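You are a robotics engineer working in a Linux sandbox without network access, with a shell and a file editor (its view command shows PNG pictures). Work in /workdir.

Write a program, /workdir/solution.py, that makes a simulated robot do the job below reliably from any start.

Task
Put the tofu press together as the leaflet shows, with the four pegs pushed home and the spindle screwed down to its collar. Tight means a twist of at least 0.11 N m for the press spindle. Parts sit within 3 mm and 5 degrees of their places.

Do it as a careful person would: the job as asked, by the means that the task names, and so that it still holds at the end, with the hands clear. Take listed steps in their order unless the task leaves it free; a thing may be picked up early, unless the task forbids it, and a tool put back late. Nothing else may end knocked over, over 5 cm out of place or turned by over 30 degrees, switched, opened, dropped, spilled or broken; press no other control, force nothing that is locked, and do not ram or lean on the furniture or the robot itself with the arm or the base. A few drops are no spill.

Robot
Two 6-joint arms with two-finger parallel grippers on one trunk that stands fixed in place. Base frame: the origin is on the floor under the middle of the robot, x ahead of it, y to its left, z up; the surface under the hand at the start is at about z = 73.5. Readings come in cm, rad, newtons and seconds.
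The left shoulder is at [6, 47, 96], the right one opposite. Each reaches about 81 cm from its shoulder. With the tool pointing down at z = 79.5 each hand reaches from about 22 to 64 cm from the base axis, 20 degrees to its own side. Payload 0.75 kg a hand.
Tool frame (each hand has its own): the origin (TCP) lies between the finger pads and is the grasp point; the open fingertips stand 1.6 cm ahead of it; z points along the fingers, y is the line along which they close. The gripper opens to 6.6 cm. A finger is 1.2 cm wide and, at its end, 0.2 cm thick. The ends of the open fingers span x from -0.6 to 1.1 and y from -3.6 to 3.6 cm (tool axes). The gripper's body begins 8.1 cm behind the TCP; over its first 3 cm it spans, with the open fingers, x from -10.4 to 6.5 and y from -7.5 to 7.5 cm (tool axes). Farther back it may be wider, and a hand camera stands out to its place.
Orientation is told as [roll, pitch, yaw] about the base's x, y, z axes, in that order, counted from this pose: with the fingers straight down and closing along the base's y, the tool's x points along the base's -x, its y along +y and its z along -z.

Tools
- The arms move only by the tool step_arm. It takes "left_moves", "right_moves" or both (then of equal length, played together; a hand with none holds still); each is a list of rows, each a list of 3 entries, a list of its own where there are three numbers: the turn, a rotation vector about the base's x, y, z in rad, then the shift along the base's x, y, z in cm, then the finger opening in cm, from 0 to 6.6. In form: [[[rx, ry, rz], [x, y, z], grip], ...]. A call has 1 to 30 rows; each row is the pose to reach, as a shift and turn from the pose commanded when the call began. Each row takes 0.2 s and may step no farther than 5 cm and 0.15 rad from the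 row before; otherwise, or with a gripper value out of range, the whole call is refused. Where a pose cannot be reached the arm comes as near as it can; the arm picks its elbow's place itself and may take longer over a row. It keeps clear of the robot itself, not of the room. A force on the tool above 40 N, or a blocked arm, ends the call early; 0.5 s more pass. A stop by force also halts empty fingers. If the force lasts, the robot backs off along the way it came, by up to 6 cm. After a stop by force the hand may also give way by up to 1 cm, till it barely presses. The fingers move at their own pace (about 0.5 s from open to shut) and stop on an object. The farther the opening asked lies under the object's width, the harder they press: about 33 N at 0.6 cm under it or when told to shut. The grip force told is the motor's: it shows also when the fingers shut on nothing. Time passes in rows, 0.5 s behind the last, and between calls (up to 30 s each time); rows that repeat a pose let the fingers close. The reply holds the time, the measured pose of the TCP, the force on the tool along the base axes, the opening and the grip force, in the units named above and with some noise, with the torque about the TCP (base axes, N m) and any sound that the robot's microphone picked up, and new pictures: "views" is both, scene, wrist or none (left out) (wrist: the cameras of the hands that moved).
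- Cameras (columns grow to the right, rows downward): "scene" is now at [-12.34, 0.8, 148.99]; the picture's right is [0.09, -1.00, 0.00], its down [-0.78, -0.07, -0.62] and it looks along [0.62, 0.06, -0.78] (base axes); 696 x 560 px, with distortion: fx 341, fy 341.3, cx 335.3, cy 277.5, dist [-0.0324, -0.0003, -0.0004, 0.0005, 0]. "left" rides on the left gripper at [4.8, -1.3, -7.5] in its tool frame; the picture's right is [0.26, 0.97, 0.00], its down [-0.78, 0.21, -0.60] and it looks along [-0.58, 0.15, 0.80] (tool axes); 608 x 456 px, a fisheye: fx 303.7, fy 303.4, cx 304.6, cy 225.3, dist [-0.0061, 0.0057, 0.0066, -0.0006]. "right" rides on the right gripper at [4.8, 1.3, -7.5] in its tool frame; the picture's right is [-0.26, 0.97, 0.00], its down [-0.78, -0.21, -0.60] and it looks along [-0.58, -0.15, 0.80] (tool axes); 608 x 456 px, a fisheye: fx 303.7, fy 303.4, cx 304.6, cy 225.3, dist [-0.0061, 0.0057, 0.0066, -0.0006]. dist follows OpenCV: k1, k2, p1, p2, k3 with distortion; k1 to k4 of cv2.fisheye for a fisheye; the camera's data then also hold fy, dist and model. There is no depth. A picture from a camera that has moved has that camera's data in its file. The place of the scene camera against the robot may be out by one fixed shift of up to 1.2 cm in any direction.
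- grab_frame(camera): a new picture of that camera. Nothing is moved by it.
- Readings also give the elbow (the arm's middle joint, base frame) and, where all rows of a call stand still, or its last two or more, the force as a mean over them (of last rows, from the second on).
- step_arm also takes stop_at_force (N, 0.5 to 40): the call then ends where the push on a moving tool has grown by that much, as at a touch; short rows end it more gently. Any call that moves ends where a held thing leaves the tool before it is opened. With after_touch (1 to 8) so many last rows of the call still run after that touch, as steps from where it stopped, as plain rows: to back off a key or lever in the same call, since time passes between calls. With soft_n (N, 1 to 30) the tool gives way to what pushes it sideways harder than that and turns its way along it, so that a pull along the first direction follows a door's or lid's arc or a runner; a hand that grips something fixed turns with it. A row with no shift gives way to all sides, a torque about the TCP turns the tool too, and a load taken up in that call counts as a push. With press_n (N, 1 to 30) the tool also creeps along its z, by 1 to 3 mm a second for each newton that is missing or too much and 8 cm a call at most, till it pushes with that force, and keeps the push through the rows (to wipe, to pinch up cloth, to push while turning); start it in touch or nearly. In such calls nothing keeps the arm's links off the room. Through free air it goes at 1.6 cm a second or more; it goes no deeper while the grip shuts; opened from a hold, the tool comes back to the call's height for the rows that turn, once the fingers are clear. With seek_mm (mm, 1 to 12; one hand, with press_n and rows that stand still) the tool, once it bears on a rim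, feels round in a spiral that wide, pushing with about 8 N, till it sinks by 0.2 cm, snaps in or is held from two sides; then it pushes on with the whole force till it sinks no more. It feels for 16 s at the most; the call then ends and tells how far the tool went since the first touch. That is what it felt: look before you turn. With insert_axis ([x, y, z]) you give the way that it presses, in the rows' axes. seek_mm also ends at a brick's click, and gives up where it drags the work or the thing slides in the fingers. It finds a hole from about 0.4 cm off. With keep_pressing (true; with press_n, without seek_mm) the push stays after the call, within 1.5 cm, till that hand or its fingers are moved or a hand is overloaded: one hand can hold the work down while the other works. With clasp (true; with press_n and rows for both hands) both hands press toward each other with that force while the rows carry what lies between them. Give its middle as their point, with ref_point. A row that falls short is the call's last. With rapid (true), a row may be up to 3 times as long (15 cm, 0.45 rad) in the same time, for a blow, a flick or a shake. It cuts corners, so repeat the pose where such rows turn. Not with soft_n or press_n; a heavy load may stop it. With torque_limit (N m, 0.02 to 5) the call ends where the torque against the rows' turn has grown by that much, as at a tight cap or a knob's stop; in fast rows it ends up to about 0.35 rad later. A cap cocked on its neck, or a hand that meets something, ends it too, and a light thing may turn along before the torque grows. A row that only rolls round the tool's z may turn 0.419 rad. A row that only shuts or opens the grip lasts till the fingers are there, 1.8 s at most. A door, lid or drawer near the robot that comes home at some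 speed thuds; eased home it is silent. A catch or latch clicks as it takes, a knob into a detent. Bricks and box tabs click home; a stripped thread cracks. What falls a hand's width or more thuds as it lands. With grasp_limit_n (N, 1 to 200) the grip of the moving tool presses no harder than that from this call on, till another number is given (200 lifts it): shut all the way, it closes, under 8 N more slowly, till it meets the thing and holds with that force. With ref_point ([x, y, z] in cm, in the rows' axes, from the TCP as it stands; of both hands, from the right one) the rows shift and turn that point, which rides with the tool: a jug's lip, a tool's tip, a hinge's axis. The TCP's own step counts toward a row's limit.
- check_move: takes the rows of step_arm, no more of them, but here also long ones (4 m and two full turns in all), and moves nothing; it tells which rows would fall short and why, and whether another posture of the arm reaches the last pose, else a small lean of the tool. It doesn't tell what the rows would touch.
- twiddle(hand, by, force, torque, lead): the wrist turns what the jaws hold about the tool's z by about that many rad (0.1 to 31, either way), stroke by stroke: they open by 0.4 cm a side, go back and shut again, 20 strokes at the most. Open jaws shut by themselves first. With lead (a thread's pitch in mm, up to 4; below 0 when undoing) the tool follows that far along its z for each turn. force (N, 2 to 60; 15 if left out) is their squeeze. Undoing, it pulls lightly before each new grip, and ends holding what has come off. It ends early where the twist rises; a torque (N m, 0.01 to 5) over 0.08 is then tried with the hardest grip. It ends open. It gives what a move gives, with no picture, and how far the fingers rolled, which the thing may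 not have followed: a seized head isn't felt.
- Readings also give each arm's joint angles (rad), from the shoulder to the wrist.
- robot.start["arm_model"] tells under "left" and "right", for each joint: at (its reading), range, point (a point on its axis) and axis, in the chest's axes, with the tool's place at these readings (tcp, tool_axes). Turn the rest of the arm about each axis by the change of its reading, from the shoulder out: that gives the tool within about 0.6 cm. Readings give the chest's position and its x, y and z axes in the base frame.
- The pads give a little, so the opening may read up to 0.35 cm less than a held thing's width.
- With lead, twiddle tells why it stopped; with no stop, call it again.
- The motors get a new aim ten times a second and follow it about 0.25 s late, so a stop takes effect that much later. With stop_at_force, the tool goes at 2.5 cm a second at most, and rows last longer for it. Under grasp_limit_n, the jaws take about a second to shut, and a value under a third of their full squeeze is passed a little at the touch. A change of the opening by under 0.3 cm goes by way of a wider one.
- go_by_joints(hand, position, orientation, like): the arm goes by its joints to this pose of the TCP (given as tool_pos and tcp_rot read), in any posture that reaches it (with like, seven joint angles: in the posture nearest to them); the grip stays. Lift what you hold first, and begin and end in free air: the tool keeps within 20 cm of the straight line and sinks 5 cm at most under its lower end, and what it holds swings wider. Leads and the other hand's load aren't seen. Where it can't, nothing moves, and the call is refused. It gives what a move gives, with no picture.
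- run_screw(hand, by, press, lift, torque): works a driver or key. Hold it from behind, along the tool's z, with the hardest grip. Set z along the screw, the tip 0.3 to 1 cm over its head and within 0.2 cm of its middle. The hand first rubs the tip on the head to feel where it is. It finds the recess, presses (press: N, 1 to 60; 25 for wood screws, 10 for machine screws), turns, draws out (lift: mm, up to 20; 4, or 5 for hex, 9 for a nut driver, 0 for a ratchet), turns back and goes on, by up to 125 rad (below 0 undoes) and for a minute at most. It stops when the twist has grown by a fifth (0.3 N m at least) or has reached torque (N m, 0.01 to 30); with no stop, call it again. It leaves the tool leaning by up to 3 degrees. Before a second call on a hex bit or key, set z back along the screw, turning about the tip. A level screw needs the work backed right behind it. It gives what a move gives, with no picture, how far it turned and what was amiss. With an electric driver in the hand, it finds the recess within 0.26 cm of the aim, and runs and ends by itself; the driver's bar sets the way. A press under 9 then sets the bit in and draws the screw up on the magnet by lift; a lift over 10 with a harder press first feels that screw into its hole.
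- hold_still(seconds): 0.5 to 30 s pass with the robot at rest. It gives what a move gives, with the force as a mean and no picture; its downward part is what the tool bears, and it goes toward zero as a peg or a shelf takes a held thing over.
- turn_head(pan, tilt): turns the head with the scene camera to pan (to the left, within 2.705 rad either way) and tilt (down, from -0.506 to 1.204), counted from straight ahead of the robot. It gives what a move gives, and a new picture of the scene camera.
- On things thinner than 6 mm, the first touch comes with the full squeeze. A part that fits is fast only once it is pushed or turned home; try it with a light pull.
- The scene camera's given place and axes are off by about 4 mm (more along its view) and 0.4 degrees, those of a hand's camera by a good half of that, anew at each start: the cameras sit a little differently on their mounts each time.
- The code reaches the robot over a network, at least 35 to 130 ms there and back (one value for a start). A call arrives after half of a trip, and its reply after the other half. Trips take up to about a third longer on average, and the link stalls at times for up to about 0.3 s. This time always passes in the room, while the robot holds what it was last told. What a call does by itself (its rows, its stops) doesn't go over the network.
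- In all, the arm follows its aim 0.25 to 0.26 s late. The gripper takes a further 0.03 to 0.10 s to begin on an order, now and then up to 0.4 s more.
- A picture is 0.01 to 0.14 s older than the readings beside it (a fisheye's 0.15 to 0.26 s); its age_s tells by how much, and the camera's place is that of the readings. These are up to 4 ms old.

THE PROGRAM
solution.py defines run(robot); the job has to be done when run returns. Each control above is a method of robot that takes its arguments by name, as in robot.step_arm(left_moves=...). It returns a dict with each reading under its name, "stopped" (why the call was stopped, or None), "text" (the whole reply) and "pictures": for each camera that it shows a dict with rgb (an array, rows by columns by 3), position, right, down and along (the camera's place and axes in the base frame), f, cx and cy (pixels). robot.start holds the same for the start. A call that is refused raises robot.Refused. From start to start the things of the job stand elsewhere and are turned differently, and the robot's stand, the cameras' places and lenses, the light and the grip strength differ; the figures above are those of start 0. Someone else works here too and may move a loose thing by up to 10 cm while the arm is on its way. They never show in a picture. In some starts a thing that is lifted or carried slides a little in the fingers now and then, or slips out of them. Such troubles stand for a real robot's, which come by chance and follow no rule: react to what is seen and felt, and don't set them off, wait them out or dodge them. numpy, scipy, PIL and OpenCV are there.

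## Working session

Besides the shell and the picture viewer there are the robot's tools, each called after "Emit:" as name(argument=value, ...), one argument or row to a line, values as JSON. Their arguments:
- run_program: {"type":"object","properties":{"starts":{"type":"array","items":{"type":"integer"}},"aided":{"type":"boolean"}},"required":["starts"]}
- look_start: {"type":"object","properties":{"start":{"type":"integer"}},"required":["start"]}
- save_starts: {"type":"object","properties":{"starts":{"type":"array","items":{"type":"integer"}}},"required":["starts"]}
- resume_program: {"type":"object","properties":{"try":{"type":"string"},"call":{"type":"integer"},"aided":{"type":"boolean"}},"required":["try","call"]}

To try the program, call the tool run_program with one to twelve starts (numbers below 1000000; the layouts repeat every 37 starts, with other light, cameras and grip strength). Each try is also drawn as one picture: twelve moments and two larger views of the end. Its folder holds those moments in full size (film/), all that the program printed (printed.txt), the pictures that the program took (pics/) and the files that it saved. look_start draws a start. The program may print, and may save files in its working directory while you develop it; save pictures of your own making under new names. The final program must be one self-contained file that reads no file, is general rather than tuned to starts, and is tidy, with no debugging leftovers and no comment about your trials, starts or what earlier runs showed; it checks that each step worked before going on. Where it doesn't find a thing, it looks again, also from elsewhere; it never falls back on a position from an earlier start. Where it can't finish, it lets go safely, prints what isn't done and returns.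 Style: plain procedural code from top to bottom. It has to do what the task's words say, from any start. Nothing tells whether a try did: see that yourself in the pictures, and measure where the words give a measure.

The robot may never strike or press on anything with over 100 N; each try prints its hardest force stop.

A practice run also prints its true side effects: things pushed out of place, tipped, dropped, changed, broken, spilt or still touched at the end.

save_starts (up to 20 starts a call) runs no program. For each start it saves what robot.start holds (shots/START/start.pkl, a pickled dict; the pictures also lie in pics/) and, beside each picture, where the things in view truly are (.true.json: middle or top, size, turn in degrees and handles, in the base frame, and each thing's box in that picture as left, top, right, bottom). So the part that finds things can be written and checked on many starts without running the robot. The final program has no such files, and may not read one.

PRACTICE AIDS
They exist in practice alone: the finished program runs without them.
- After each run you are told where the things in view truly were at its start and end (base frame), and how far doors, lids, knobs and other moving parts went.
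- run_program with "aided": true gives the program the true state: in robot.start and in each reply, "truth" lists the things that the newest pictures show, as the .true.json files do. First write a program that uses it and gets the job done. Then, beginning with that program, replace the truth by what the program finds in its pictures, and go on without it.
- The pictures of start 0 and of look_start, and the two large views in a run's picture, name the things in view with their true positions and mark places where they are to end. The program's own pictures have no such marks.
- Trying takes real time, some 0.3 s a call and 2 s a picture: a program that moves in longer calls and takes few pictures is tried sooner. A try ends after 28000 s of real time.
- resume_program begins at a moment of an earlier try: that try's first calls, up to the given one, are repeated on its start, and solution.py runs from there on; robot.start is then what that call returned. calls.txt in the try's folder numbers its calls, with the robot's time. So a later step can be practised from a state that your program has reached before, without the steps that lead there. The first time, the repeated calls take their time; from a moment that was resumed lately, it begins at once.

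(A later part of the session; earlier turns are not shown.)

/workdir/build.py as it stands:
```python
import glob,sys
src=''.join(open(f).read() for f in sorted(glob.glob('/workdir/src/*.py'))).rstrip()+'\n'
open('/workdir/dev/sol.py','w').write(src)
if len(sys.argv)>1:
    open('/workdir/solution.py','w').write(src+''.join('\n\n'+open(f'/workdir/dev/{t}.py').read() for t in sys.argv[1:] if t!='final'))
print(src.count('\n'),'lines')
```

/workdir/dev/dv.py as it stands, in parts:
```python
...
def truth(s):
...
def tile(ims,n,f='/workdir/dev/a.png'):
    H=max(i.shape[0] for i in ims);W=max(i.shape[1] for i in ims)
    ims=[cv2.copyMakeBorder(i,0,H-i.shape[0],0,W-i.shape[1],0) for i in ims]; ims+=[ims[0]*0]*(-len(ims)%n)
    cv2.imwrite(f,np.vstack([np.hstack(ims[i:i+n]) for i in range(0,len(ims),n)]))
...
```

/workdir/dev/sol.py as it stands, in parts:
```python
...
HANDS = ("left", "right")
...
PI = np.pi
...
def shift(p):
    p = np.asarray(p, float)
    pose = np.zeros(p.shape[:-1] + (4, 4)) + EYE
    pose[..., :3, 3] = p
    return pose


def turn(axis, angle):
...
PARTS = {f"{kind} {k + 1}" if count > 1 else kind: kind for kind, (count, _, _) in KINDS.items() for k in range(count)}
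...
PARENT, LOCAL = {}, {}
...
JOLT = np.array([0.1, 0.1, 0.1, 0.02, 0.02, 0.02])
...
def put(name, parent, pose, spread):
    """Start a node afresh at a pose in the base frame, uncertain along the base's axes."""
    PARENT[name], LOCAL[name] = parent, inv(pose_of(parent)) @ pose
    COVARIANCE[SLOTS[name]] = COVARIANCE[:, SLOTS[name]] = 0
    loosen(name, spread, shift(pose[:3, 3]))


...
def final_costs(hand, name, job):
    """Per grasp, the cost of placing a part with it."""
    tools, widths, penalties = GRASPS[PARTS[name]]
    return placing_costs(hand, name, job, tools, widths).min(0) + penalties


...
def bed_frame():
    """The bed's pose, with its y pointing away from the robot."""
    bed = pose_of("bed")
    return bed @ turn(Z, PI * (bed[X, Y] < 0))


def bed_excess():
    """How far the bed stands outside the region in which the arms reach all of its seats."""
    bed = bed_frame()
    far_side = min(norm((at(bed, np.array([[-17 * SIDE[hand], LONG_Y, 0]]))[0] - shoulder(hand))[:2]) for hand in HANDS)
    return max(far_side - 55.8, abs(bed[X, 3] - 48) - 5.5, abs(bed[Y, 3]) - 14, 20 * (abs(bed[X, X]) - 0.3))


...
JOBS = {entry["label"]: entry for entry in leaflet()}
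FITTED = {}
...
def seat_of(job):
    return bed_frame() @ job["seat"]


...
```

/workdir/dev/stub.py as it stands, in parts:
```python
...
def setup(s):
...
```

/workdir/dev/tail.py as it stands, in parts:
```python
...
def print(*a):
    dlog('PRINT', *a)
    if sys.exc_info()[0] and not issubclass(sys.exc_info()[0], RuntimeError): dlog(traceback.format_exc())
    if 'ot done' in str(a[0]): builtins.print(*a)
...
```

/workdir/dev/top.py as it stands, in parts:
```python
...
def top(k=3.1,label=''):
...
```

```bash
cd /workdir; cat src/40*.py src/45*.py
```

```text
# ---------------------------------------------------------------- matching edges

def project(picture, points):
    """Pixels of points given in the camera's axes."""
    k, x, y, z = picture["dist"], points[..., X], points[..., Y], points[..., Z]
    if picture["model"] == "fisheye":
        off = np.hypot(x, y) + 1e-9
        angle = np.arctan2(off, z)
        a2 = angle * angle
        scale = angle * (1 + a2 * (k[0] + a2 * (k[1] + a2 * (k[2] + a2 * k[3])))) / off
        u, v = x * scale, y * scale
    else:
        x, y = x / z, y / z
        r2 = x * x + y * y
        scale = 1 + r2 * (k[0] + r2 * (k[1] + r2 * k[4]))
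        u = x * scale + 2 * k[2] * x * y + k[3] * (r2 + 2 * x * x)
        v = y * scale + 2 * k[3] * x * y + k[2] * (r2 + 2 * y * y)
    return np.stack([picture["cx"] + picture["f"] * u, picture["cy"] + picture["fy"] * v], -1)


def in_frame(picture, points, pixels):
    height, width = picture["rgb"].shape[:2]
    return ((pixels > 4) & (pixels < (width - 5, height - 5))).all(-1) & (points[..., Z] > 0.53 * norm(points))


def camera_pose(picture):
    return pose_of(picture["node"]) @ picture["offset"]


def prepare(picture, camera):
    """A picture with its linear colours and with the arms as its camera has them before it."""
    picture = dict(picture, camera=camera, node=camera + " camera", offset=EYE)
    picture["linear"] = cv2.GaussianBlur((picture["rgb"].astype(np.float32) / 255) ** 2.2, (0, 0), 0.6)
    picture["balls"] = arms_before(camera, camera_pose(picture), {hand: posture(hand) for hand in HANDS})
    return picture


def arms_before(camera, view, postures):
    """The balls of both arms in a camera's axes, without the one that the camera is in."""
    balls = []
    for hand in HANDS:
        centres, radii = arm_balls(hand, postures[hand], ARMS[hand]["width"])
        balls.append(np.c_[at(inv(view), centres), radii + (0.15 if hand == camera else 0.25)])
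    balls = np.vstack(balls)
    return balls[norm(balls[:, :3]) > balls[:, 3] + 1]


def arm_depth(balls, rays):
    """How far each ray runs before it meets an arm."""
    along = rays @ balls[:, :3].T
    return np.where(along > np.sqrt(norm(balls[:, :3]) ** 2 - balls[:, 3] ** 2), along, 1e3).min(1)


def solids_in(view, names):
    """The solids of the named bodies in a camera's axes."""
    solids = {key: np.concatenate([model(name)[key] for name in names]) for key in ("half", "round", "material")}
    solids["frames"] = np.concatenate([inv(view) @ pose_of(name) @ model(name)["frames"] for name in names])
    solids["material"] = np.r_[solids["material"], UNKNOWN]
    return solids


def cast(solids, rays, shrink=0.0):
    """Per ray from the camera: the distance to the first solid, and three times its number plus its face's axis."""
    half, centres = solids["half"] - shrink, solids["frames"][:, :3, 3]
    tangent = norm(centres) ** 2 - norm(half) ** 2
    ray, solid = np.nonzero(rays @ centres.T > np.where(tangent > 0, np.sqrt(np.abs(tangent)), -1e9))
    scaled = solids["frames"][:, :3, :3] / half[:, None]
    origin = -np.einsum("mi,mij->mj", centres, scaled)[solid]
    way = np.einsum("ni,nij->nj", rays[ray], scaled[solid]) + 1e-12
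    middle, extent = -origin / way, 1 / np.abs(way)
    k = solids["round"][solid]
    speed = norm(way[k, :2]) ** 2
    nearest = -(origin[k, :2] * way[k, :2]).sum(1) / speed
    chord = nearest ** 2 - (norm(origin[k, :2]) ** 2 - 1) / speed
    middle[k, :2], extent[k, :2] = nearest[:, None], (np.sign(chord) * np.sqrt(np.abs(chord)))[:, None]
    enter = middle - extent
    distance = enter.max(1)
    hits = np.nonzero((distance < (middle + extent).min(1)) & (distance > 0))[0]
    hits = hits[np.argsort(-distance[hits])]
    depth, face = np.full(len(rays), 1e3), np.full(len(rays), -3)
    depth[ray[hits]], face[ray[hits]] = distance[hits], 3 * solid[hits] + enter[hits].argmax(1)
    return depth, face


def finger_edges(opening):
    """Points and directions on the sharp edges of both fingers, in the tool's axes."""
    lines = np.array([[(-2.03, 0.52, -4), (-0.07, -0.01, 1.57)], [(-0.07, -0.01, 1.57), (0.92, -0.01, 1.555)],
                      [(0.92, 0.25, 1.555), (1.745, 1.945, -2.5)]])
    points, along = [], []
    for side, k in grid(BOTH, range(3)):
        start, end = (lines[k] + [0, opening / 2, 0]) * [1, side, 1]
        points.append(np.linspace(start, end, 14)[2:-2])
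        along.append(np.tile(unit(end - start), (10, 1)))
    return np.vstack(points), np.vstack(along)


def outline(name, view):
    """A body's edges and the outlines of its round solids, in a camera's axes."""
    pose = inv(view) @ pose_of(name)
    if name in HANDS:
        points, along = finger_edges(ARMS[name]["width"])
        return at(pose, points), along @ pose[:3, :3].T
    body = model(name)
    points, along = [at(pose, body["points"])], [body["along"] @ pose[:3, :3].T]
    wooden = body["round"] & (body["material"] >= PALE)
    for frame, (radius, _, half) in zip(pose @ body["frames"][wooden], body["half"][wooden]):
        eye = -frame[:3, 3] @ frame[:3, :3]
        heights = np.linspace(-half, half, 2 * max(1, int(half / 0.15)) + 1)[1::2]
        angles = np.arctan2(eye[Y], eye[X]) + np.multiply(BOTH, np.arccos(min(1, radius / norm(eye[:2]))))
        angle, height = grid(angles, heights).T
        points.append(at(frame, np.c_[radius * np.cos(angle), radius * np.sin(angle), height]))
        along.append(np.tile(frame[:3, Z], (len(angle), 1)))
    return np.vstack(points), np.vstack(along)


def expected_edges(picture, names):
    """The edge points of the named bodies that the picture should show."""
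    view = camera_pose(picture)
    solids, outlines = solids_in(view, bodies()), [outline(name, view) for name in names]
    owner = np.concatenate([np.full(len(points), k) for k, (points, _) in enumerate(outlines)])
    points, along = (np.vstack(column) for column in zip(*outlines))
    pixels, rays, distance = project(picture, points), unit(points), norm(points)
    finger = np.array([name in HANDS for name in names])[owner]
    own = np.array([name == picture["camera"] for name in names])[owner]
    k = np.nonzero(in_frame(picture, points, pixels) & (own | ~finger))[0]
    k = k[own[k] | (arm_depth(picture["balls"], rays[k]) > distance[k])]
    k = k[cast(solids, rays[k], 0.01)[0] > distance[k] - 0.005]
    points, pixels, across = points[k], pixels[k], unit(np.cross(rays[k], along[k]))
    tangent = 100 * (project(picture, points + 0.01 * along[k]) - pixels)
    normal = unit(tangent)[:, ::-1] * [-1, 1]
    scale = 100 * ((project(picture, points + 0.01 * across) - pixels) * normal).sum(1, keepdims=True) + 1e-9
    beside = unit(points + across / scale * np.array([-2.6, -0.3, 0.3, 2.6])[:, None, None])
    faces = cast(solids, beside.reshape(-1, 3))[1].reshape(4, -1)
    return dict(owner=owner[k], pixels=pixels, tangent=unit(tangent), normal=normal,
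                slope=np.c_[across, np.cross(points, across)] * scale,
                materials=solids["material"][faces[[0, 3]] // 3] * ~own[k],
                length=np.minimum(1, norm(tangent) / 10),
                lone=own[k] | (faces[0] == faces[1]) & (faces[2] == faces[3]))


def edges_near(picture, edges, reach):
    """Offsets and strengths of the picture's best edges across each expected edge point."""
    offsets = np.arange(-reach - 3, reach + 3.1, 0.5)
    profile = 0
    for aside in (-1.2, 0, 1.2):
        line = (edges["pixels"] + aside * edges["tangent"])[:, None] + offsets[:, None] * edges["normal"][:, None]
        profile += cv2.remap(picture["linear"], line.astype(np.float32), None, cv2.INTER_LINEAR,
                             borderMode=cv2.BORDER_REPLICATE) / 3
    rise, shade = norm(profile[:, 5:-3] - profile[:, 3:-5]), 255 * profile ** (1 / 2.2)
    contrast = (norm(shade[:, 5:-3] - shade[:, 3:-5]) / (shade[:, 4:-4, 1] + 25)) ** 2
    hue = np.log((shade[..., :1] + 6) / (shade[..., :0:-1] + 6))
    change = (COLOURS[edges["materials"][1], :2] - COLOURS[edges["materials"][0], :2])[:, None]
    telling = edges["materials"].all(0)[:, None] & (norm(change) > 0.4)
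    agreement = np.clip(2.5 * ((hue[:, 8:] - hue[:, :-8]) * change).sum(2) / (norm(change) ** 2 + 1e-6), 0.05, 1)
    strength = contrast / (contrast + 0.08 ** 2) * np.where(telling, agreement, 0.7)
    strength = strength[:, 1:-1] * ((rise[:, 1:-1] > rise[:, :-2]) & (rise[:, 1:-1] >= rise[:, 2:]))
    row, best = np.arange(len(rise))[:, None], np.argsort(-strength, axis=1)[:, :4]
    before, peak, after = rise[row, best], rise[row, best + 1], rise[row, best + 2]
    fine = 0.25 * np.clip((before - after) / (before - 2 * peak + after - 1e-9), -1, 1)
    return offsets[best + 5] + fine, strength[row, best]


def gather_edges(pictures, names, reach):
    """Expected and found edges of all pictures, and per picture and body how they move with the slots."""
    found, slopes = [], []
    located = [locate(name)[1] for name in names]
    for number, picture in enumerate(pictures):
        into_camera, own = adjoint(inv(camera_pose(picture))), locate(picture["node"])[1]
        slopes += [into_camera @ (slope - own) for slope in located]
        edges = expected_edges(picture, names)
        if len(edges["owner"]):
            found.append((edges["owner"] + number * len(names), edges["slope"], edges["length"], edges["lone"],
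                          *edges_near(picture, edges, reach)))
    return [np.concatenate(column) for column in zip(*found)], np.array(slopes)


def fit(pictures, names, reaches=(12, 6, 3)):
    """Correct the estimate by the pictures' edges.

    Returns, per body, how much of its edges should show and the share of that which was found.
    """
    total, seen, share = np.zeros(SIZE), np.zeros(len(names)), np.zeros(len(names))
    posterior = COVARIANCE
    for reach in reaches:
        found, slopes = gather_edges(pictures, names, reach)
        if not found:
            break
        group, slope, length, lone, offsets, strength = found
        member = (group == np.arange(len(slopes))[:, None]) * 1.0
        prior = (slopes @ COVARIANCE @ slopes.transpose(0, 2, 1))[group]
        spread = 1.5 * np.sqrt(np.abs(np.einsum("ni,nij,nj->n", slope, prior, slope)))
        outer = (slope[:, :, None] * slope[:, None]).reshape(-1, 36)
        weight = length * np.where(lone, 1, 0.3 if reach > 3 else 0.05)
        step = np.zeros(SIZE)
        for blur in np.geomspace(reach / 2, reach / 5, 6):
            sigma = np.clip(spread, 0.6, blur)
            miss = offsets - (slope * (slopes @ step)[group]).sum(1)[:, None]
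            pull = strength * np.exp(-0.5 * (miss / sigma[:, None]) ** 2)
            match = pull.sum(1) / (pull.sum(1) + 0.12)
            shown, matched = member @ weight, member @ (weight * match)
            trust = np.clip((matched / (shown + 1.5) - (0.2 if reach <= 3 else 0)) / 0.2, 0, 1) / (1 + matched / 80)
            noise = weight * match * trust[group] / (1.6 * sigma) ** 2
            aim = (pull * offsets).sum(1) / (pull.sum(1) + 1e-9)
            stacked = slopes.reshape(-1, SIZE).T
            information = stacked @ (((member * noise) @ outer).reshape(-1, 6, 6) @ slopes).reshape(-1, SIZE)
            posterior = np.linalg.solve(np.eye(SIZE) + COVARIANCE @ information, COVARIANCE)
            step = posterior @ (stacked @ ((member * (noise * aim)) @ slope).ravel() + information @ total) - total
        nudge(step)
        total += step
        seen = shown.reshape(len(pictures), -1).sum(0)
        share = matched.reshape(len(pictures), -1).sum(0) / (seen + 1e-9)
    COVARIANCE[:] = (posterior + posterior.T) / 2
    return dict(zip(names, zip(seen, share)))


# ---------------------------------------------------------------- finding things by colour

FLAT = np.array([1, 1, 0, 0, 0, 1])
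RESTING = np.array([0.6, 0.6, 0.04, 0.01, 0.01, 0.15])


def likeness(picture):
    """Per pixel and material, how well the colour suits, from 0 to 1."""
    red, green, blue = np.log(255 * picture["linear"] ** (1 / 2.2) + 6).transpose(2, 0, 1)
    colour = np.dstack([red - blue, red - green, green - 4.8])
    mat = (colour < (-0.27, -0.11, 1)).all(2) & (green > 4.1)
    if mat.sum() > 1500:
        colour -= np.median(colour[mat], 0) - COLOURS[BLUE]
    near = np.exp(-0.5 * norm((colour[:, :, None] - np.float32(COLOURS)) / np.float32([0.22, 0.1, 0.6])) ** 2)
    wood = np.clip((colour[..., :1] + colour[..., 1:2] - 0.1) / 0.2, 0, 1)
    suits = np.where(np.arange(len(COLOURS)) >= PALE, wood, 1 - wood) * (0.55 + 0.45 * near)
    suits[..., UNKNOWN] = 0.75
    return suits


def coarse_rays(picture):
    """The rays through every third pixel."""
    height, width = picture["rgb"].shape[:2]
    pixels = grid(np.arange(1.0, height + 1, 3), np.arange(1.0, width + 1, 3))[:, None, ::-1].copy()
    lens = np.array([[picture["f"], 0, picture["cx"]], [0, picture["fy"], picture["cy"]], [0, 0, 1]])
    straighten = cv2.fisheye.undistortPoints if picture["model"] == "fisheye" else cv2.undistortPoints
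    flat = straighten(pixels, lens, np.array(picture["dist"], float))[:, 0]
    return unit(np.c_[flat, np.ones(len(flat))])


def evidence(picture, names):
    """What the named bodies and the arms explain of a picture: depth and material per coarse ray."""
    if "suits" not in picture:
        rays = coarse_rays(picture)
        arms = np.concatenate([arm_depth(picture["balls"], some) for some in np.array_split(rays, 8)])
        picture.update(suits=likeness(picture), rays=rays, arms=arms)
    view = camera_pose(picture)
    depth, material = picture["arms"], np.full(len(picture["arms"]), UNKNOWN)
    if names:
        solids = solids_in(view, names)
        distance, face = cast(solids, picture["rays"])
        depth, material = np.minimum(depth, distance), np.where(distance < depth, solids["material"][face // 3], UNKNOWN)
    return picture, inv(view), depth, material


def support(views, points, materials):
    """How much better the pictures are explained with these points, and how many of them they show."""
    gain = shown = 0
    for picture, into_camera, depth, explained in views:
        local = at(into_camera, points)
        pixels = project(picture, local)
        visible = in_frame(picture, local, pixels)
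        column, row = np.moveaxis(np.rint(pixels * visible[..., None]).astype(int), -1, 0)
        ray = row // 3 * -(-picture["rgb"].shape[1] // 3) + column // 3
        visible &= norm(local) < depth[ray] + 0.3
        better = picture["suits"][row, column, materials] - picture["suits"][row, column, explained[ray]]
        gain, shown = gain + (better * visible).mean(-1), shown + visible.mean(-1)
    return gain, shown


def jiggle(poses, spread):
    """Poses moved at random along and about the base's axes."""
    centre = shift(poses[:, :3, 3])
    return centre @ from_step(RANDOM.normal(size=(len(poses), 6)) * spread) @ inv(centre) @ poses


def climb(score, poses, spread, rounds=4):
    """The best-scoring pose near the given ones."""
    for k in range(rounds):
        best = poses[np.argsort(-score(poses))[:8]]
        poses = np.concatenate([best, jiggle(np.repeat(best, 12, 0), np.multiply(spread, 0.65 ** k))])
    return poses[np.argmax(score(poses))]


def resting_poses(name, any_way):
    """How a part may rest at the mat's origin: as laid out, or also as it may have fallen."""
    kind, body, poses = PARTS[name], model(name), []
    for rotation in KINDS[kind][2][:None if any_way or kind in ("block", "spindle") else 1]:
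        middle = at(rotation, body["cloud"]).mean(0)
        poses.append(shift((-middle[X], -middle[Y], -at(rotation, body["points"])[:, Z].min())) @ rotation)
    if kind == "peg":
        poses.append(shift((0, 3.4, 1.7)) @ turn(X, PI / 2))
    return poses


def search(name, pictures, any_way=False):
    """The pose on the mat at which a part best explains what the others leave; None if none does."""
    body, mat = model(name), pose_of("mat")
    views = [evidence(picture, [other for other in bodies() if other != name]) for picture in pictures]

    def score(poses, count=160):
        return support(views, at(poses, body["cloud"][:count]), body["cloud_material"][:count])[0]

    spots, found = mat @ shift(grid(np.arange(-30, 32, 0.9), np.arange(-48, 49, 0.9), [0])), []
    for rest in resting_poses(name, any_way):
        spun = at(turns(10) @ rest, body["cloud"][:10, None])[:, 0] * [0.4, 0.4, 1]
        likely = spots[np.argsort(-support(views, at(spots, spun), body["cloud_material"][:10])[0])[:200]]
        headings = turns(20)[:20 // min(KINDS[PARTS[name]][1], 20) if rest[Z, Z] > 0.99 else 20]
        poses = (likely[:, None] @ headings @ rest).reshape(-1, 4, 4)
        found.append(climb(score, poses[np.argsort(-score(poses, 30))[:100]], RESTING * FLAT))
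    best = found[np.argmax(score(np.array(found)) * np.r_[1.15, np.ones(len(found) - 1)])]
    gain, shown = support(views, at(best, body["cloud"]), body["cloud_material"])
    if name in PARENT and gain < score(pose_of(name)) + 0.25:
        return None
    return best if gain > max(0.2, 0.3 * shown) else None


def fit_from(pictures, name, starts, shown=None):
    """Set a node to that of the starting poses from which its edges match best."""
    before, trials = remember(), []
    for pose in starts:
        LOCAL[name] = inv(pose_of(PARENT[name])) @ pose
        seen, share = fit(pictures, [shown or name], (9, 3))[shown or name]
        trials.append((share * seen / (seen + 4), LOCAL[name]))
        restore(before)
    quality, LOCAL[name] = max(trials, key=lambda trial: trial[0])
    return quality


def find(name, pictures, any_way=False):
    """Search for a loose part and match its edges."""
    pose = search(name, pictures, any_way)
    if pose is None:
        return False
    exact = abs(pose[Z, Z]) > 0.99 and not PARTS[name].endswith("side")
    put(name, "mat", pose, RESTING + (0 if exact else np.array([0, 0, 0.2, 0.03, 0.03, 0])))
    spins = {"upright": turns(12)[:6], "spindle": turns(18)[:3]}.get(PARTS[name], [EYE])
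    fit_from(pictures, name, pose @ spins)
    return True


def find_in_rack(name, pictures):
    """Look for a part in the free slots of its rack."""
    body, views = model(name), [evidence(picture, bodies()) for picture in pictures]
    for slot in RACK_SLOTS.get(PARTS[name], []):
        pose = pose_of("mat") @ slot
        gain, shown = support(views, at(pose, body["cloud"]), body["cloud_material"])
        if gain > 0.25 * shown and all(norm(pose_of(other)[:3, 3] - pose[:3, 3]) > 2 for other in bodies()):
            put(name, "mat", pose, [0.2, 0.1, 0.06, 0.015, 0.015, 0.02])
            return True
    return False


def find_mat(picture):
    body, views = model("mat"), [evidence(picture, [])]
    points = grid(np.linspace(-27.5, 27.5, 18), np.linspace(-44.5, 44.5, 28), [0])
    poses = shift(grid(np.arange(40, 80, 3), np.arange(-24, 25, 3), [TABLE_HEIGHT - body["points"][:, Z].min()]))
    pose = climb(lambda some: support(views, at(some, points), BLUE)[0], poses, [2, 2, 0, 0, 0, 0.06], 6)
    put("mat", None, pose, [2, 2, 0.3, 0.002, 0.002, 0.03])
    return fit([picture], ["mat"], (14, 12, 6, 3))["mat"][1] > 0.4


def find_hand(hand, picture):
    """Learn how a hand's camera sits, by its fingers, and where the hand truly is, by the parts."""
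    camera = hand + " camera"
    fit_from([picture], camera, jiggle(np.tile(pose_of(camera), (24, 1, 1)), [0.2] * 3 + [0] * 3), hand)
    fit([picture], [hand], (3,))
    _, into_camera, arms, unknown = evidence(picture, [])
    view, tool = camera_pose(picture), pose_of(hand)
    solids = solids_in(view, bodies())
    depth, face = cast(solids, picture["rays"])
    materials = solids["material"][face // 3]
    wooden = np.nonzero(face // 3 >= len(model("mat")["half"]))[0]
    k = np.concatenate([RANDOM.permutation(group)[:300] for group in (wooden, np.nonzero(materials == BLUE)[0])])
    points = at(view, picture["rays"][k] * depth[k, None])
    views = [(picture, into_camera, arms, unknown)]

    def score(poses):
        gain, shown = support(views, at(tool @ inv(poses), points), materials[k])
        return (gain - 0.02) / (shown + 0.03)

    spread = np.array([0.7] * 3 + [0.05] * 3)
    best = climb(score, jiggle(np.tile(tool, (1200, 1, 1)), spread), spread / 2, 6)
    constrain(hand, "mat", inv(pose_of("mat")) @ best, [0.7] * 3 + [0.015] * 3)
    fit([picture], bodies(), (16, 12, 6, 3))


def pin(picture):
    """Fix a picture's camera to the mat, so that it can be used after the camera has moved on."""
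    picture.update(offset=inv(pose_of("mat")) @ camera_pose(picture), node="mat")
    return picture
```

```bash
cd /workdir/dev; cat stub.py tail.py sub1.py stop1.py sm.py lg ed.py
```

```text
"""kinematic stub with perfect perception: tests planning only"""
from dv import *
import sys
class Robot:
    Refused=ZeroDivisionError
    def __init__(s,st):
        s.start=st;s.T={h:tool_pose(h,read_joints(st,h)+SAG) for h in HANDS};s.q={h:read_joints(st,h) for h in HANDS};s.w={h:6.6 for h in HANDS};s.t=0;s.n=0;s.obj={h:0 for h in HANDS}
    def reply(s):
        r=dict(stopped=None,text='',t=s.t)
        for h in HANDS:
            T=tool_pose(h,s.q[h]);r[h+'_tool_pos']=T[:3,3];r[h+'_tcp_rot']=Rotation.from_matrix((T@turn(Y,PI))[:3,:3]).as_euler('xyz');r[h+'_grip_width']=s.w[h];r[h+'_ft_torque']=[0,0,0];r[h+'_force']=[0,0,0]
        return r
    def step_arm(s,**k):
        for h in HANDS:
            rows=k.get(h+'_moves')
            if not rows: continue
            assert len(rows)<=30;T0=s.T[h]
            for a,b,g in rows:
                T=shift(T0[:3,3]+b);T[:3,:3]=Rotation.from_rotvec(a).as_matrix()@T0[:3,:3];d=to_step(inv(s.T[h])@T);assert norm(d[:3])<5 and norm(d[3:])<.15,d
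                s.T[h]=T;c=joints_for(h,T)-SAG;s.q[h]=np.clip(s.q[h],c-BAND,c+BAND);s.w[h]=g if g>0 else s.obj[h]
            n=len(rows)
        s.t+=.2*n+.6;s.n+=1
        return dict(s.reply(),stopped='twist' if 'torque_limit' in k and misfit('spindle',JOBS['spindle'])[0]<.05 else None)
LOG=[];J=[JOBS['spindle']]
def look(robot,cameras=HANDS,*a,**k): robot.t+=.9;robot.pics+=len(cameras);return [],{n:(99,.9) for n in bodies()}
sol.look=look
g0=sol.grip
def grip(robot,hand,name,grasp,width,*a):
    robot.obj[hand]=width;g0(robot,hand,name,grasp,width,*a);LOG.append(hand[0].upper()+'%d'%np.degrees(np.arccos(min(1,-pose_of(hand)[2,2]))))
sol.grip=grip
b0=sol.back_off
def back_off(robot,hand,name,*a):
    if PARENT[name]=='bed':
        q=posture(hand);LOG.append('>%d'%np.degrees(np.arccos(min(1,-pose_of(hand)[2,2])))+('!%.1f'%strain(q) if strain(q)>1 else ''))
    b0(robot,hand,name,*a)
    if PARENT[name]=='bed': LOCAL[name]=LOCAL[name]@shift((0,0,J[0]['floor']-misfit(name,J[0])[0]))
sol.back_off=back_off
s0=sol.slide
def slide(robot,name,hand,grasp,width,steps):
    robot.obj[hand]=width;LOG.append(f'[slide {name} {hand[0]} {((pose_of(name)@steps[-1]-pose_of(name))[:2,3]).round(0)} {to_step(steps[-1])[5]:.1f}]');s0(robot,name,hand,grasp,width,steps)
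sol.slide=slide
p0=sol.put_down
def put_down(robot,name): p0(robot,name);LOCAL[name]=shift(.3*UP)@LOCAL[name];LOG.append(f'[down {name} {pose_of(name)[:2,3].round()}]')
sol.put_down=put_down
sol.survey=lambda robot,*a:[travel(robot,h,parking(h)) for h in HANDS]
SP=pickle.load(open('/workdir/dev/spindles.pkl','rb')) if os.path.exists('/workdir/dev/spindles.pkl') else {}
def setup(s):
    st=pickle.load(open(f'/workdir/shots/{s}/start.pkl','rb'));r=Robot(st);r.pics=0;tr=truth(s)
    begin_estimate(st);begin_arms();FITTED.clear()
    for n,T in tr.items(): put(n,None if n=='mat' else 'mat',T,JOLT)
    rng=np.random.default_rng(s)
    for n in PARTS:
        while n not in PARENT:
            p=at(tr['mat'],rng.uniform((-22,-42,0),(10,-8,0))[None])
            if all(body_distance(m,at(inv(pose_of(m)),p+(0,0,2.5)))[0]>(2.4 if m=='mat' else 4) for m in bodies()): put(n,'mat',shift(p[0])@turn(Z,rng.uniform(0,6)),JOLT)
    for h in HANDS: follow(r,h,[parking(h)])
    return r
if __name__=='__main__':
  for s in map(int,sys.argv[1:]):
    r=setup(s);t=time.time();LOG.clear()
    for j in JOBS.values():
        LOG.append(' '+j['kind'][:3]+':');J[0]=j
        carry_on(r,draw_bed_near,j)
        if not carry_on(r,fit_part,j): LOG.append('FAIL');break
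    else:
        try: h,g,sw=plan_stroke();LOG.append(' turn:%s%d/%d'%(h[0],np.degrees(np.arccos(-g[2,2])),round(np.degrees(sw))))
        except RuntimeError as e: LOG.append(' turn:FAIL')
    print(s,f'cpu{time.time()-t:.0f} t{r.t:.0f} p{r.pics}',''.join(LOG),flush=True)
  import resource;print('rss MB',resource.getrusage(resource.RUSAGE_SELF).ru_maxrss/1000)
# ================= DEV ONLY =================
import pickle, time, traceback, copy, os, sys, builtins
cv2.setNumThreads(1)
np.set_printoptions(precision=2, suppress=True, linewidth=200)
DEV = dict(n=0, t=0, job=None, pics=0, truth={}, resume=None, stop=None)
def dlog(*a):
    with open('log.txt', 'a') as f: builtins.print(f"{DEV['n']:4d} {DEV['t']:6.1f}", *a, file=f)
def ddump(fn, o):
    with open(fn, 'ab') as f: pickle.dump(o, f)
def print(*a):
    dlog('PRINT', *a)
    if sys.exc_info()[0] and not issubclass(sys.exc_info()[0], RuntimeError): dlog(traceback.format_exc())
    if 'ot done' in str(a[0]): builtins.print(*a)
def dstate():
    p, l, c = remember()
    return dict(parent=p, local=l, cov=c, arms=copy.deepcopy(ARMS), fitted=dict(FITTED), n=DEV['n'], job=DEV['job'])
class Spy:
    def __init__(s, r): s.r = r; s.start = r.start; s.Refused = r.Refused
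    def __getattr__(s, k):
        def call(**kw):
            o = getattr(s.r, k)(**kw); DEV['n'] += 1; DEV['t'] = o.get('t', DEV['t']); DEV['o'] = o if 't' in o else DEV.get('o')
            ddump('calls.pkl', dict(n=DEV['n'], k=k, kw=kw, who=sys._getframe(1).f_code.co_name, arms=copy.deepcopy(ARMS), r={a: b for a, b in o.items() if a != 'pictures'}))
            for c, p in (o.get('pictures') or {}).items():
                os.makedirs('p', exist_ok=True)
                pickle.dump(dict(cam=c, pic=dict(p, rgb=cv2.imencode('.jpg', p['rgb'][:, :, ::-1], [1, 96, cv2.IMWRITE_JPEG_SAMPLING_FACTOR, cv2.IMWRITE_JPEG_SAMPLING_FACTOR_444])[1]), state=dstate(), truth=o.get('truth')), open(f"p/{DEV['n']:04d}.pkl", 'wb'))
            for l in o.get('text', '').split('\n'):
                if 'stops so far' not in l and any(w in l.lower() for w in ('sound', 'heard', 'micro', 'reach', 'stop', 'short', 'clear')): dlog('TEXT', l[:300])
            return o
        return call
def _wrap(name, after):
    f = globals()[name]
    def g(*a, **k):
        t = time.process_time(); o = f(*a, **k); after(o, time.process_time() - t, *a, **k); return o
    globals()[name] = g
def _mis():
    j = JOBS.get(DEV['job']); o = ''
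    for n in PARTS:
        if j and n in PARENT and 'bed' in PARENT and PARTS[n] == j['kind'] and PARENT[n] != 'mat' and (n not in FITTED.values() or n == 'spindle'):
            e = to_step(inv(nearest_twin(n, goal_of(j))) @ pose_of(n))
            if norm(e[:3]) < 12: o += f" mis{e[:3]}{np.degrees(e[3:]).round(1)}"
    return o
def _follow(st, t, robot, hand, path, *a, **k):
    e = pose_of(hand)[:3, 3] - tool_pose(hand, np.array(path[-1]))[:3, 3]; f = sys._getframe(2); o = DEV['o']
    dlog(f"{f.f_back.f_code.co_name}.{f.f_code.co_name} {hand[0]} n{len(path)} e{e} F{o[hand + '_force']} M{o[hand + '_ft_torque']} w{o[hand + '_grip_width']}" + _mis() + (' STOPPED' if st else ''))
def _look(o, t, robot, *a, **k):
    q = o[1]; j = JOBS.get(DEV['job'])
    dlog('LOOK', ''.join(p['camera'][0] for p in o[0]), f'{t:.1f}s', ' '.join(f"{n}:{a:.0f}/{b:.2f}" for n, (a, b) in q.items() if a > 8 and (b < .55 or n == 'bed' or j and PARTS.get(n) == j['kind'])), 'bed', to_step(LOCAL['bed'])[[0, 1, 5]] * [1, 1, 57.3] if 'bed' in PARENT else '', _mis())
_wrap('follow', _follow); _wrap('look', _look)
_wrap('regain', lambda o, t, name, *a: dlog('REGAIN', name, o))
_wrap('grip', lambda o, t, robot, hand, name, grasp, width, *a: dlog('GRIP', hand, name, 'w', ARMS[hand]['width'], width, 'at', grasp[:3, 3], 'z', grasp[:3, 2], 'tilt', int(np.degrees(np.arccos(-pose_of(hand)[2, 2]))), 'off', to_step(LOCAL[name] @ grasp)))
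_wrap('survey', lambda o, t, *a: dlog('SURVEY', f'{t:.1f}s', {n: pose_of(n)[:3, 3].round(1).tolist() + [round(float(pose_of(n)[2, 2]), 1)] for n in bodies()}, [LOCAL[h + ' joints'] * 1000 for h in HANDS]))
_wrap('slide', lambda o, t, robot, name, hand, g, w, steps: dlog('SLID', name, hand, to_step(steps[-1]), pose_of(name)[:3, 3], np.degrees(to_step(pose_of(name))[5]).round()))
_carry_on, _run = carry_on, run
def carry_on(robot, step, job):
    if step is draw_bed_near and bed_excess() < 1: return True
    if job['label'] == DEV['stop']: raise SystemError('stop')
    DEV['job'] = job['label']; dlog('JOB', step.__name__, job['label']); pickle.dump(dict(dstate(), t=DEV['t']), open(f"ck_{DEV['n']}.pkl", 'wb'))
    o = _carry_on(robot, step, job)
    if DEV.get('after'): DEV['after'](robot, step, job, o)
    return o
START = int(os.getcwd().split('start')[-1].split('_')[0]) if 'start' in os.getcwd() else -1
def run(robot):
    spy = Spy(robot); t0 = time.time()
    try:
        if robot.start['t'] > 1:
            import glob
            cks = [pickle.load(open(f, 'rb')) for f in glob.glob('/workdir/dev/resume/*.pkl')]
            s = min(cks, key=lambda s: sum(norm(s['arms'][h]['read'] - read_joints(robot.start, h)) for h in HANDS))
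            restore((s['parent'], s['local'], s['cov'])); FITTED.update(s['fitted']); DEV['n'] = s['n']
            for h in HANDS: ARMS[h].update(s['arms'][h])
            (DEV['resume'] or assemble)(spy); carry_on(spy, withdraw, dict(label='withdrawing')); print('Not done:', undone())
        else: _run(spy)
    except Exception:
        dlog(traceback.format_exc()); builtins.print(traceback.format_exc()[-150:])
    pickle.dump(dstate(), open('end.pkl', 'wb'))
    dlog('END', len(FITTED), f'wall {time.time() - t0:.0f} cpu {time.process_time():.0f}')
_keep = ('upright', 'beam', 'upper', 'spindle') if START // 37 == 1 else ('slat', 'side', 'lid', 'block')
for _l in list(JOBS):
    if not any(k in _l for k in _keep): del JOBS[_l]
if START // 37 != 1:
    def assemble(robot):
        for _ in range(len(JOBS) + 2):
            if not undone() or not carry_on(robot, fit_part, JOBS[undone()[0]]): break
        return undone()
def _over(robot, step, job, ok):
    if step.__name__ == 'tighten' and ok and START in (44, 47):
        hand, grasp, sweep = plan_stroke()
        reach_for(robot, hand, "spindle", grasp, KNOB_FLATS); grip(robot, hand, "spindle", grasp, KNOB_FLATS)
        s = on_thread(); dlog('OVERTURN')
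        for a in np.arange(.04, 1.0, .04):
            follow(robot, hand, [joints_for(hand, s @ turn(Z, -a) @ inv(LOCAL["spindle"]))], 0)
        attach('spindle', 'bed'); back_off(robot, hand, 'spindle'); loosen('bed', 10 * JOLT * FLAT); look(robot)
DEV['after'] = _over
_send = send
def send(robot, commands, **k):
    if DEV['t'] > 700: raise SystemError('time')
    return _send(robot, commands, **k)
_push = push_in
def push_in(robot, name, job, aside):
    ok = _push(robot, name, job, aside)
    if not ok and name == 'spindle' and is_started(name, job):
        job['floor'] = misfit(name, job)[0]; dlog('FLOOR', job['floor']); return True
    DEV['fails'] = 0 if ok else DEV.get('fails', 0) + 1
    if DEV['fails'] > 5: raise SystemError('fails')
    return ok
DEV['stop']='far long side'
"""compact trace of a run: one line per job"""
import re,sys,glob
for d in sys.argv[1:]:
  for f in sorted(glob.glob(f'/workdir/runs/{d}/log.txt')):
    print('==',f.split('/')[-2]);o='';last=''
    for l in open(f):
        w=l.split()
        if len(w)<3 or not w[0].isdigit(): continue
        m=re.search(r'mis\[([^\]]*)\]',l);m=[float(x) for x in m[1].split()] if m else None
        if w[2]=='JOB': print(o);o=f"{w[0]} {' '.join(w[4:])}:"
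        elif w[2]=='GRIP': o+=' G'+w[3][0]+re.search(r'tilt (\d+)',l)[1]
        elif w[2]=='PRINT': o+=' !'+' '.join(w[3:]).split(':')[-1][:40]
        elif w[2]=='REGAIN' and w[-1]=='True': o+=' R'+w[3][:3]
        elif w[2].startswith('line_up'): o+='.';last='L'
        elif w[2].startswith('push_in'): last='P'
        elif w[2].startswith('place.glide'): last='^'
        elif w[2].startswith('let_go'): last='='
        elif w[2]=='LOOK' and last:
            if m: o+=(f"{10*(m[0]**2+m[1]**2)**.5:.1f} " if last=='L' else f"{last}{m[2]:.2f} " if last!='^' else '^')
            last=''
    print(o)
#!/bin/bash
# lg run from to [grep]
awk -v a=$2 -v b=$3 '$1>=a && $1<=b' /workdir/runs/$1/log.txt | grep -E "${4:-.}" | tr -s ' ' | sed 's/\[ /[/g; s/ \]/]/g; s/, /,/g; s/ M\[[^]]*\]//; s/ w[0-9.]* mis/ mis/' | cut -c1-${W:-170}
def sub(f,a,b,n=1):
    import glob
    f=glob.glob(f'/workdir/src/{f}*')[0];s=open(f).read();assert a in s,(f,a);open(f,'w').write(s.replace(a,b) if n==0 else s.replace(a,b,n))
def func(f,name,new):
    """replace a top-level function"""
    import glob,re
    f=glob.glob(f'/workdir/src/{f}*')[0];s=open(f).read();m=re.search(r'^def '+name+r'\(.*?(?=^[^\s]|\Z)',s,re.S|re.M);assert m,name
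    tail=m[0][len(m[0].rstrip('\n')):]
    open(f,'w').write(s[:m.start()]+(new.strip('\n')+tail if new.strip() else '')+s[m.end():])
```

```bash
cd /workdir/dev; cat dv.py top.py; cat q7.py | head -40
```

```text
import os
os.environ['OPENBLAS_NUM_THREADS']='1'
import pickle,json,time,sys
import sol
from sol import *
np.set_printoptions(precision=3,suppress=True,linewidth=170)
KIND={'press bed':'bed','long mould side':'long side','short mould side':'short side','drain slat':'slat','press upright':'upright','locking peg':'peg','press lid':'lid','round pressure block':'block','press beam':'beam'}
def tpose(t):
    k=KIND[t['name']]; T=shift(t['centre'])@turn(Z,np.radians(t['yaw']))
    if k=='peg': return k,T@turn(X,PI/2)@shift((0,0,-3.4))
    return k,T@shift((0,0,-t['size'][2]/2))
def truth(s):
    T={}
    for c in ['scene','left','right']:
        for t in json.load(open(f'/workdir/shots/{s%37}/pics/000_{c}.true.json'))['things']: T[(t['name'],tuple(t['centre']))]=t
    out={}
    for t in T.values():
        k,P=tpose(t); out[next(n for n in PARTS if PARTS[n]==k and n not in out)]=P
    o=np.mean([T[:2,3] for k,T in out.items() if 'long' in k],0)-[46,41.25]
    return {'mat':shift((56.5+o[0],2.5+o[1],74.7)),**out}
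def draw(pic,names=None,k=2,gam=.75,balls=False):
    im=cv2.resize((255*(pic['rgb'][:,:,::-1]/255)**gam).astype(np.uint8),None,fx=k,fy=k,interpolation=cv2.INTER_CUBIC)
    e=expected_edges(pic,names or bodies())
    if balls:
        b=pic['balls']
        for c in b[b[:,2]>0]:
            a=unit(np.cross(c[:3],[1,.1,0]));d=unit(np.cross(c[:3],a));t=np.linspace(0,6.28,20)[:,None]
            cv2.polylines(im,[((project(pic,c[:3]+c[3]*(a*np.cos(t)+d*np.sin(t)))+.5)*k).astype(np.int32)],True,(255,120,0))
    for u,c in zip(e['pixels'],e['lone']):
        cv2.circle(im,tuple(np.round(((u+.5)*k-.5)*16).astype(int).tolist()),8,(0,255,0) if c else (0,255,255),-1,cv2.LINE_AA,4)
    return im
def tile(ims,n,f='/workdir/dev/a.png'):
    H=max(i.shape[0] for i in ims);W=max(i.shape[1] for i in ims)
    ims=[cv2.copyMakeBorder(i,0,H-i.shape[0],0,W-i.shape[1],0) for i in ims]; ims+=[ims[0]*0]*(-len(ims)%n)
    cv2.imwrite(f,np.vstack([np.hstack(ims[i:i+n]) for i in range(0,len(ims),n)]))
def load(d,n,refit=True):
    """a logged picture with the estimate of that moment"""
    r=pickle.load(open(f'/workdir/runs/{d}/p/{n:04d}.pkl','rb'));s=r['state']
    restore((s['parent'],s['local'],s['cov']));FITTED.clear();FITTED.update(s['fitted'])
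    for h in HANDS: ARMS[h].update(s['arms'][h])
    pic=prepare(dict(r['pic'],rgb=cv2.imdecode(r['pic']['rgb'],1)[:,:,::-1]),r['cam'])
    if refit: pic['q']=fit([pic],bodies())
    return pic
def pics(d): return sorted(int(f[:4]) for f in os.listdir(f'/workdir/runs/{d}/p'))
def wire(im,pic,name,k=2,first=1):
    b=model(name);V=inv(camera_pose(pic))@pose_of(name)
    for f,hf,rd in list(zip(b['frames'],b['half'],b['round']))[first:]:
        P=at(V@f,solid_edges(hf,rd)[0]);P=P[P[:,2]>1]
        for u in project(pic,P): cv2.circle(im,tuple(np.round(((u+.5)*k-.5)*16).astype(int).tolist()),8,(0,0,255),-1,cv2.LINE_AA,4)
    return im
def crop(im,pic,p,w,h,k=2):
    u=(project(pic,at(inv(camera_pose(pic)),np.array(p,float)[None]))[0]*k).astype(int);x,y=max(0,u[0]-w//2),max(0,u[1]-h//2);return im[y:y+h,x:x+w]
from dv import *
def top(k=3.1,label=''):
    im=np.full((int(62*k),int(100*k),3),255,np.uint8)
    for n in bodies():
        b=model(n)
        for f,h in zip(b['frames'],b['half']):
            P=at(pose_of(n)@f,grid(BOTH,BOTH,BOTH)*h);u=np.c_[50-P[:,1],84-P[:,0]]*k
            c={'mat':(170,170,170),'slat':(0,0,255),'upright':(0,150,0),'block':(255,0,255),'lid':(255,120,0),'spindle':(0,180,255)}.get(PARTS.get(n,n),(0,0,0))
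            cv2.polylines(im,[cv2.convexHull((u*16).astype(np.int32))],True,c,1,cv2.LINE_AA,4)
    for h in HANDS: cv2.circle(im,(int((50-47*SIDE[h])*k),int(78*k)),int(60*k),(200,230,200))
    cv2.putText(im,label,(12,18),0,.6,(0,0,0));return im
if __name__=='__main__':
    ims=[]
    for s in range(37):
        PARENT.clear()
        for n,T in truth(s).items(): put(n,None,T,JOLT)
        ims.append(top(label=str(s)))
    tile(ims,5)
from stub import *
r=setup(1)
s=pickle.load(open(f'/workdir/runs/009_start44/end.pkl','rb'));restore((s['parent'],s['local'],s['cov']))
tools,w,p=GRASPS['beam'];q=joints_for('left',pose_of('beam')@tools);L=leeway(q)-9*(w<3)
for k in np.argsort(-L,axis=None)[:8]:
    k=np.unravel_index(k,L.shape);qq=q[k];t=tools[k]
    c,rr=arm_balls('left',qq,4.2);print(t[:3,3].round(1),t[:3,2].round(1),qq.round(2),[(n,float(round((body_distance(n,at(inv(pose_of(n)),c))-rr).min(),1))) for n in bodies() if n!='beam' and (body_distance(n,at(inv(pose_of(n)),c))-rr).min()<.5])
for k,(t,w,p) in GRASPS.items(): print(k,[(float(a),int((p==a).sum())) for a in np.unique(p).round(9) ],len(w))
t=tools[0][(p>2.1)];print(np.degrees(np.arctan2(t[:,0,2],-t[:,2,2])).round())
```

```bash
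cd /workdir; python build.py; cd dev; cat > q8.py <<'E'
from stub import *
from top import top
ims=[]
for s in (5,7,21,19,18,36):
    r=setup(s);ims.append(top(5,str(s)))
    print(s,'excess',round(bed_excess(),1))
    # place all parts virtually, and report the best placing cost per job
    for j in JOBS.values():
        n=next(n for n in PARTS if PARTS[n]==j['kind'] and n not in FITTED.values())
        c=[final_costs(h,n,j).min() for h in HANDS]
        if min(c)>2: print('  ',j['label'],np.round(c,1))
        put(n,'bed',seat_of(j),JOLT);FITTED[j['label']]=n
tile(ims,3)
E
python q8.py
```

```text
2028 lines
5 excess 1.8
   far long side [inf inf]
7 excess -1.3
   lower right peg [inf inf]
21 excess 2.3
   far long side [inf inf]
19 excess 3.1
   far long side [inf inf]
18 excess 0.9
   far long side [2.1 inf]
36 excess 0.9
   far long side [2.1 inf]
```

View /workdir/dev/a.png

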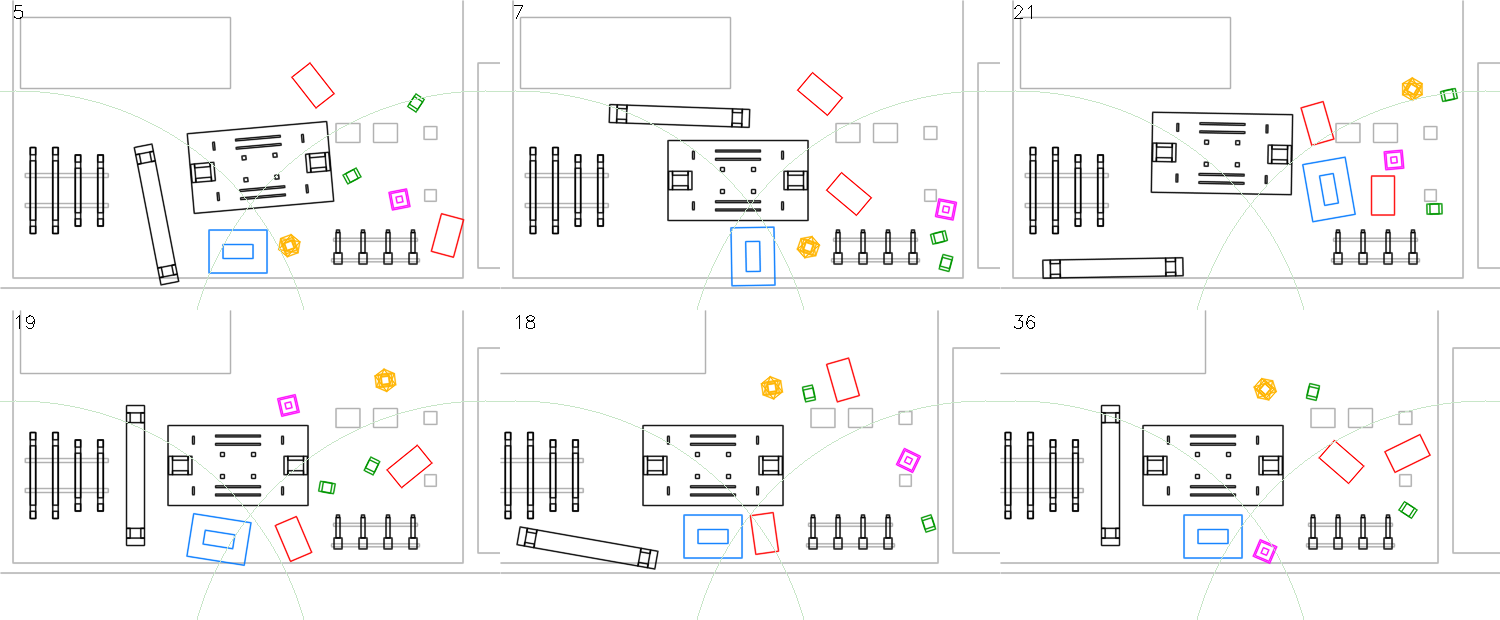

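```bash
cd /workdir/dev; cat > q9.py <<'E'
from stub import *
r=setup(4)
for n in PARTS: del PARENT[n]
def worst(x,y,a):
    for n in PARTS: PARENT.pop(n,None)
    FITTED.clear();put('bed','mat',shift((x,y,74.7))@turn(Z,-PI/2+a),JOLT);o=[]
    for j in JOBS.values():
        n=next(n for n in PARTS if PARTS[n]==j['kind'] and n not in FITTED.values())
        put(n,'mat',shift((0,0,300)),JOLT)
        if j['kind'] not in('upright',) and 'upper' not in j['label']: o.append((min(final_costs(h,n,j).min() for h in HANDS),j['label']))
        put(n,'bed',seat_of(j),JOLT);FITTED[j['label']]=n
    c,l=max(o);return f"{c:4.1f} {''.join(w[:2] for w in l.split()):6s}{bed_excess():4.1f}|"
for x in map(float,sys.argv[1:]):
    print(x,' '.join(worst(x,y,0) for y in (-8,-4,0,3,6,10,14)),flush=True)
E
(python q9.py 42 45 48 50 >o1.txt & python q9.py 51.5 53 54.5 56 > o2.txt; wait); cat o1.txt o2.txt
python - <<'E'
from dv import *
for s in range(37):
    T=truth(s)['bed'];PARENT.clear();put('mat',None,truth(s)['mat'],JOLT);put('bed','mat',T,JOLT);print(s,T[:2,3].round(1),int(np.degrees(np.arcsin(bed_frame()[0,0]))),round(bed_excess(),1),end=' ; ')
E
```

```text
42.0  1.0 risl   0.5|  1.0 risl   0.5|  1.0 risl   0.5|  1.0 risl   0.5|  1.0 risl   0.5|  1.0 risl   0.5|  1.0 risl   0.5|
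45.0  1.0 risl  -2.5|  1.0 risl  -2.5|  1.0 risl  -2.5|  1.0 risl  -2.5|  1.0 risl  -2.5|  1.0 risl  -2.5|  1.1 leshsi 0.0|
48.0  1.0 risl  -3.8|  1.0 risl  -2.0|  1.7 falosi 0.0|  1.0 risl  -1.5|  1.0 risl  -3.0|  1.0 risl  -4.0|  1.1 leshsi 0.0|
50.0  1.0 risl  -2.0|  1.7 falosi-0.3|  3.2 falosi 1.7|  1.7 falosi 0.2|  1.0 risl  -1.2|  1.0 risl  -2.8|  1.2 leshsi 0.0|
51.5  1.0 risl  -0.7|  2.1 falosi 1.1|  inf falosi 3.0|  2.8 falosi 1.5|  1.7 falosi 0.2|  1.0 risl  -1.4|  1.2 leshsi 0.0|
53.0  1.9 falosi 0.7|  inf falosi 2.4|  inf falosi 4.3|  inf falosi 2.9|  3.0 falosi 1.5|  1.1 falosi-0.0|  1.2 leshsi 0.0|
54.5  inf falosi 2.1|  inf falosi 3.7|  inf falosi 5.6|  inf falosi 4.2|  inf falosi 2.9|  3.0 falosi 1.4|  1.2 leshsi 1.0|
56.0  inf falosi 3.5|  inf falosi 5.1|  inf falosi 6.9|  inf falosi 5.5|  inf falosi 4.3|  inf falosi 2.8|  2.6 falosi 2.5|
0 [48.9  5.1] 6 -3.6 ; 1 [48.   2.5] 0 -1.3 ; 2 [48.   2.5] 0 -1.3 ; 3 [48.   7.5] 0 -3.6 ; 4 [58.   2.5] 0 7.6 ; 5 [50.6 -2. ] 4 1.8 ; 6 [48.   2.5] 0 -1.3 ; 7 [48.   2.5] 0 -1.3 ; 8 [48.   2.5] 0 -1.3 ; 9 [48.   2.5] 0 -1.3 ; 10 [48.  12.5] 0 -1.5 ; 11 [47.6  3. ] 0 -1.9 ; 12 [48.   2.5] 0 -1.3 ; 13 [48.   2.5] 0 -1.3 ; 14 [48.  12.5] 0 -1.5 ; 15 [48.   2.5] 0 -1.3 ; 16 [48.   2.5] 0 -1.3 ; 17 [48.   2.5] 0 -1.3 ; 18 [53.   7.5] 0 0.9 ; 19 [53.   2.5] 0 3.1 ; 20 [48.   2.5] 0 -1.3 ; 21 [53.4  5.7] -1 2.3 ; 22 [48.   2.5] 0 -1.3 ; 23 [49.5  2.3] 6 -1.7 ; 24 [48.   2.5] 0 -1.3 ; 25 [48.   7.5] 0 -3.6 ; 26 [53.   2.5] 0 3.1 ; 27 [48.   7.5] 0 -3.6 ; 28 [47.9  3.3] 0 -1.8 ; 29 [51.  -0.6] 16 -0.5 ; 30 [48.   2.5] 0 -1.3 ; 31 [48.   2.5] 0 -1.3 ; 32 [48.   2.5] 0 -1.3 ; 33 [48.   2.5] 0 -1.3 ; 34 [48.   2.5] 0 -1.3 ; 35 [47.7  3.8] 0 -2.2 ; 36 [53.   7.5] 0 0.9 ; 
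```

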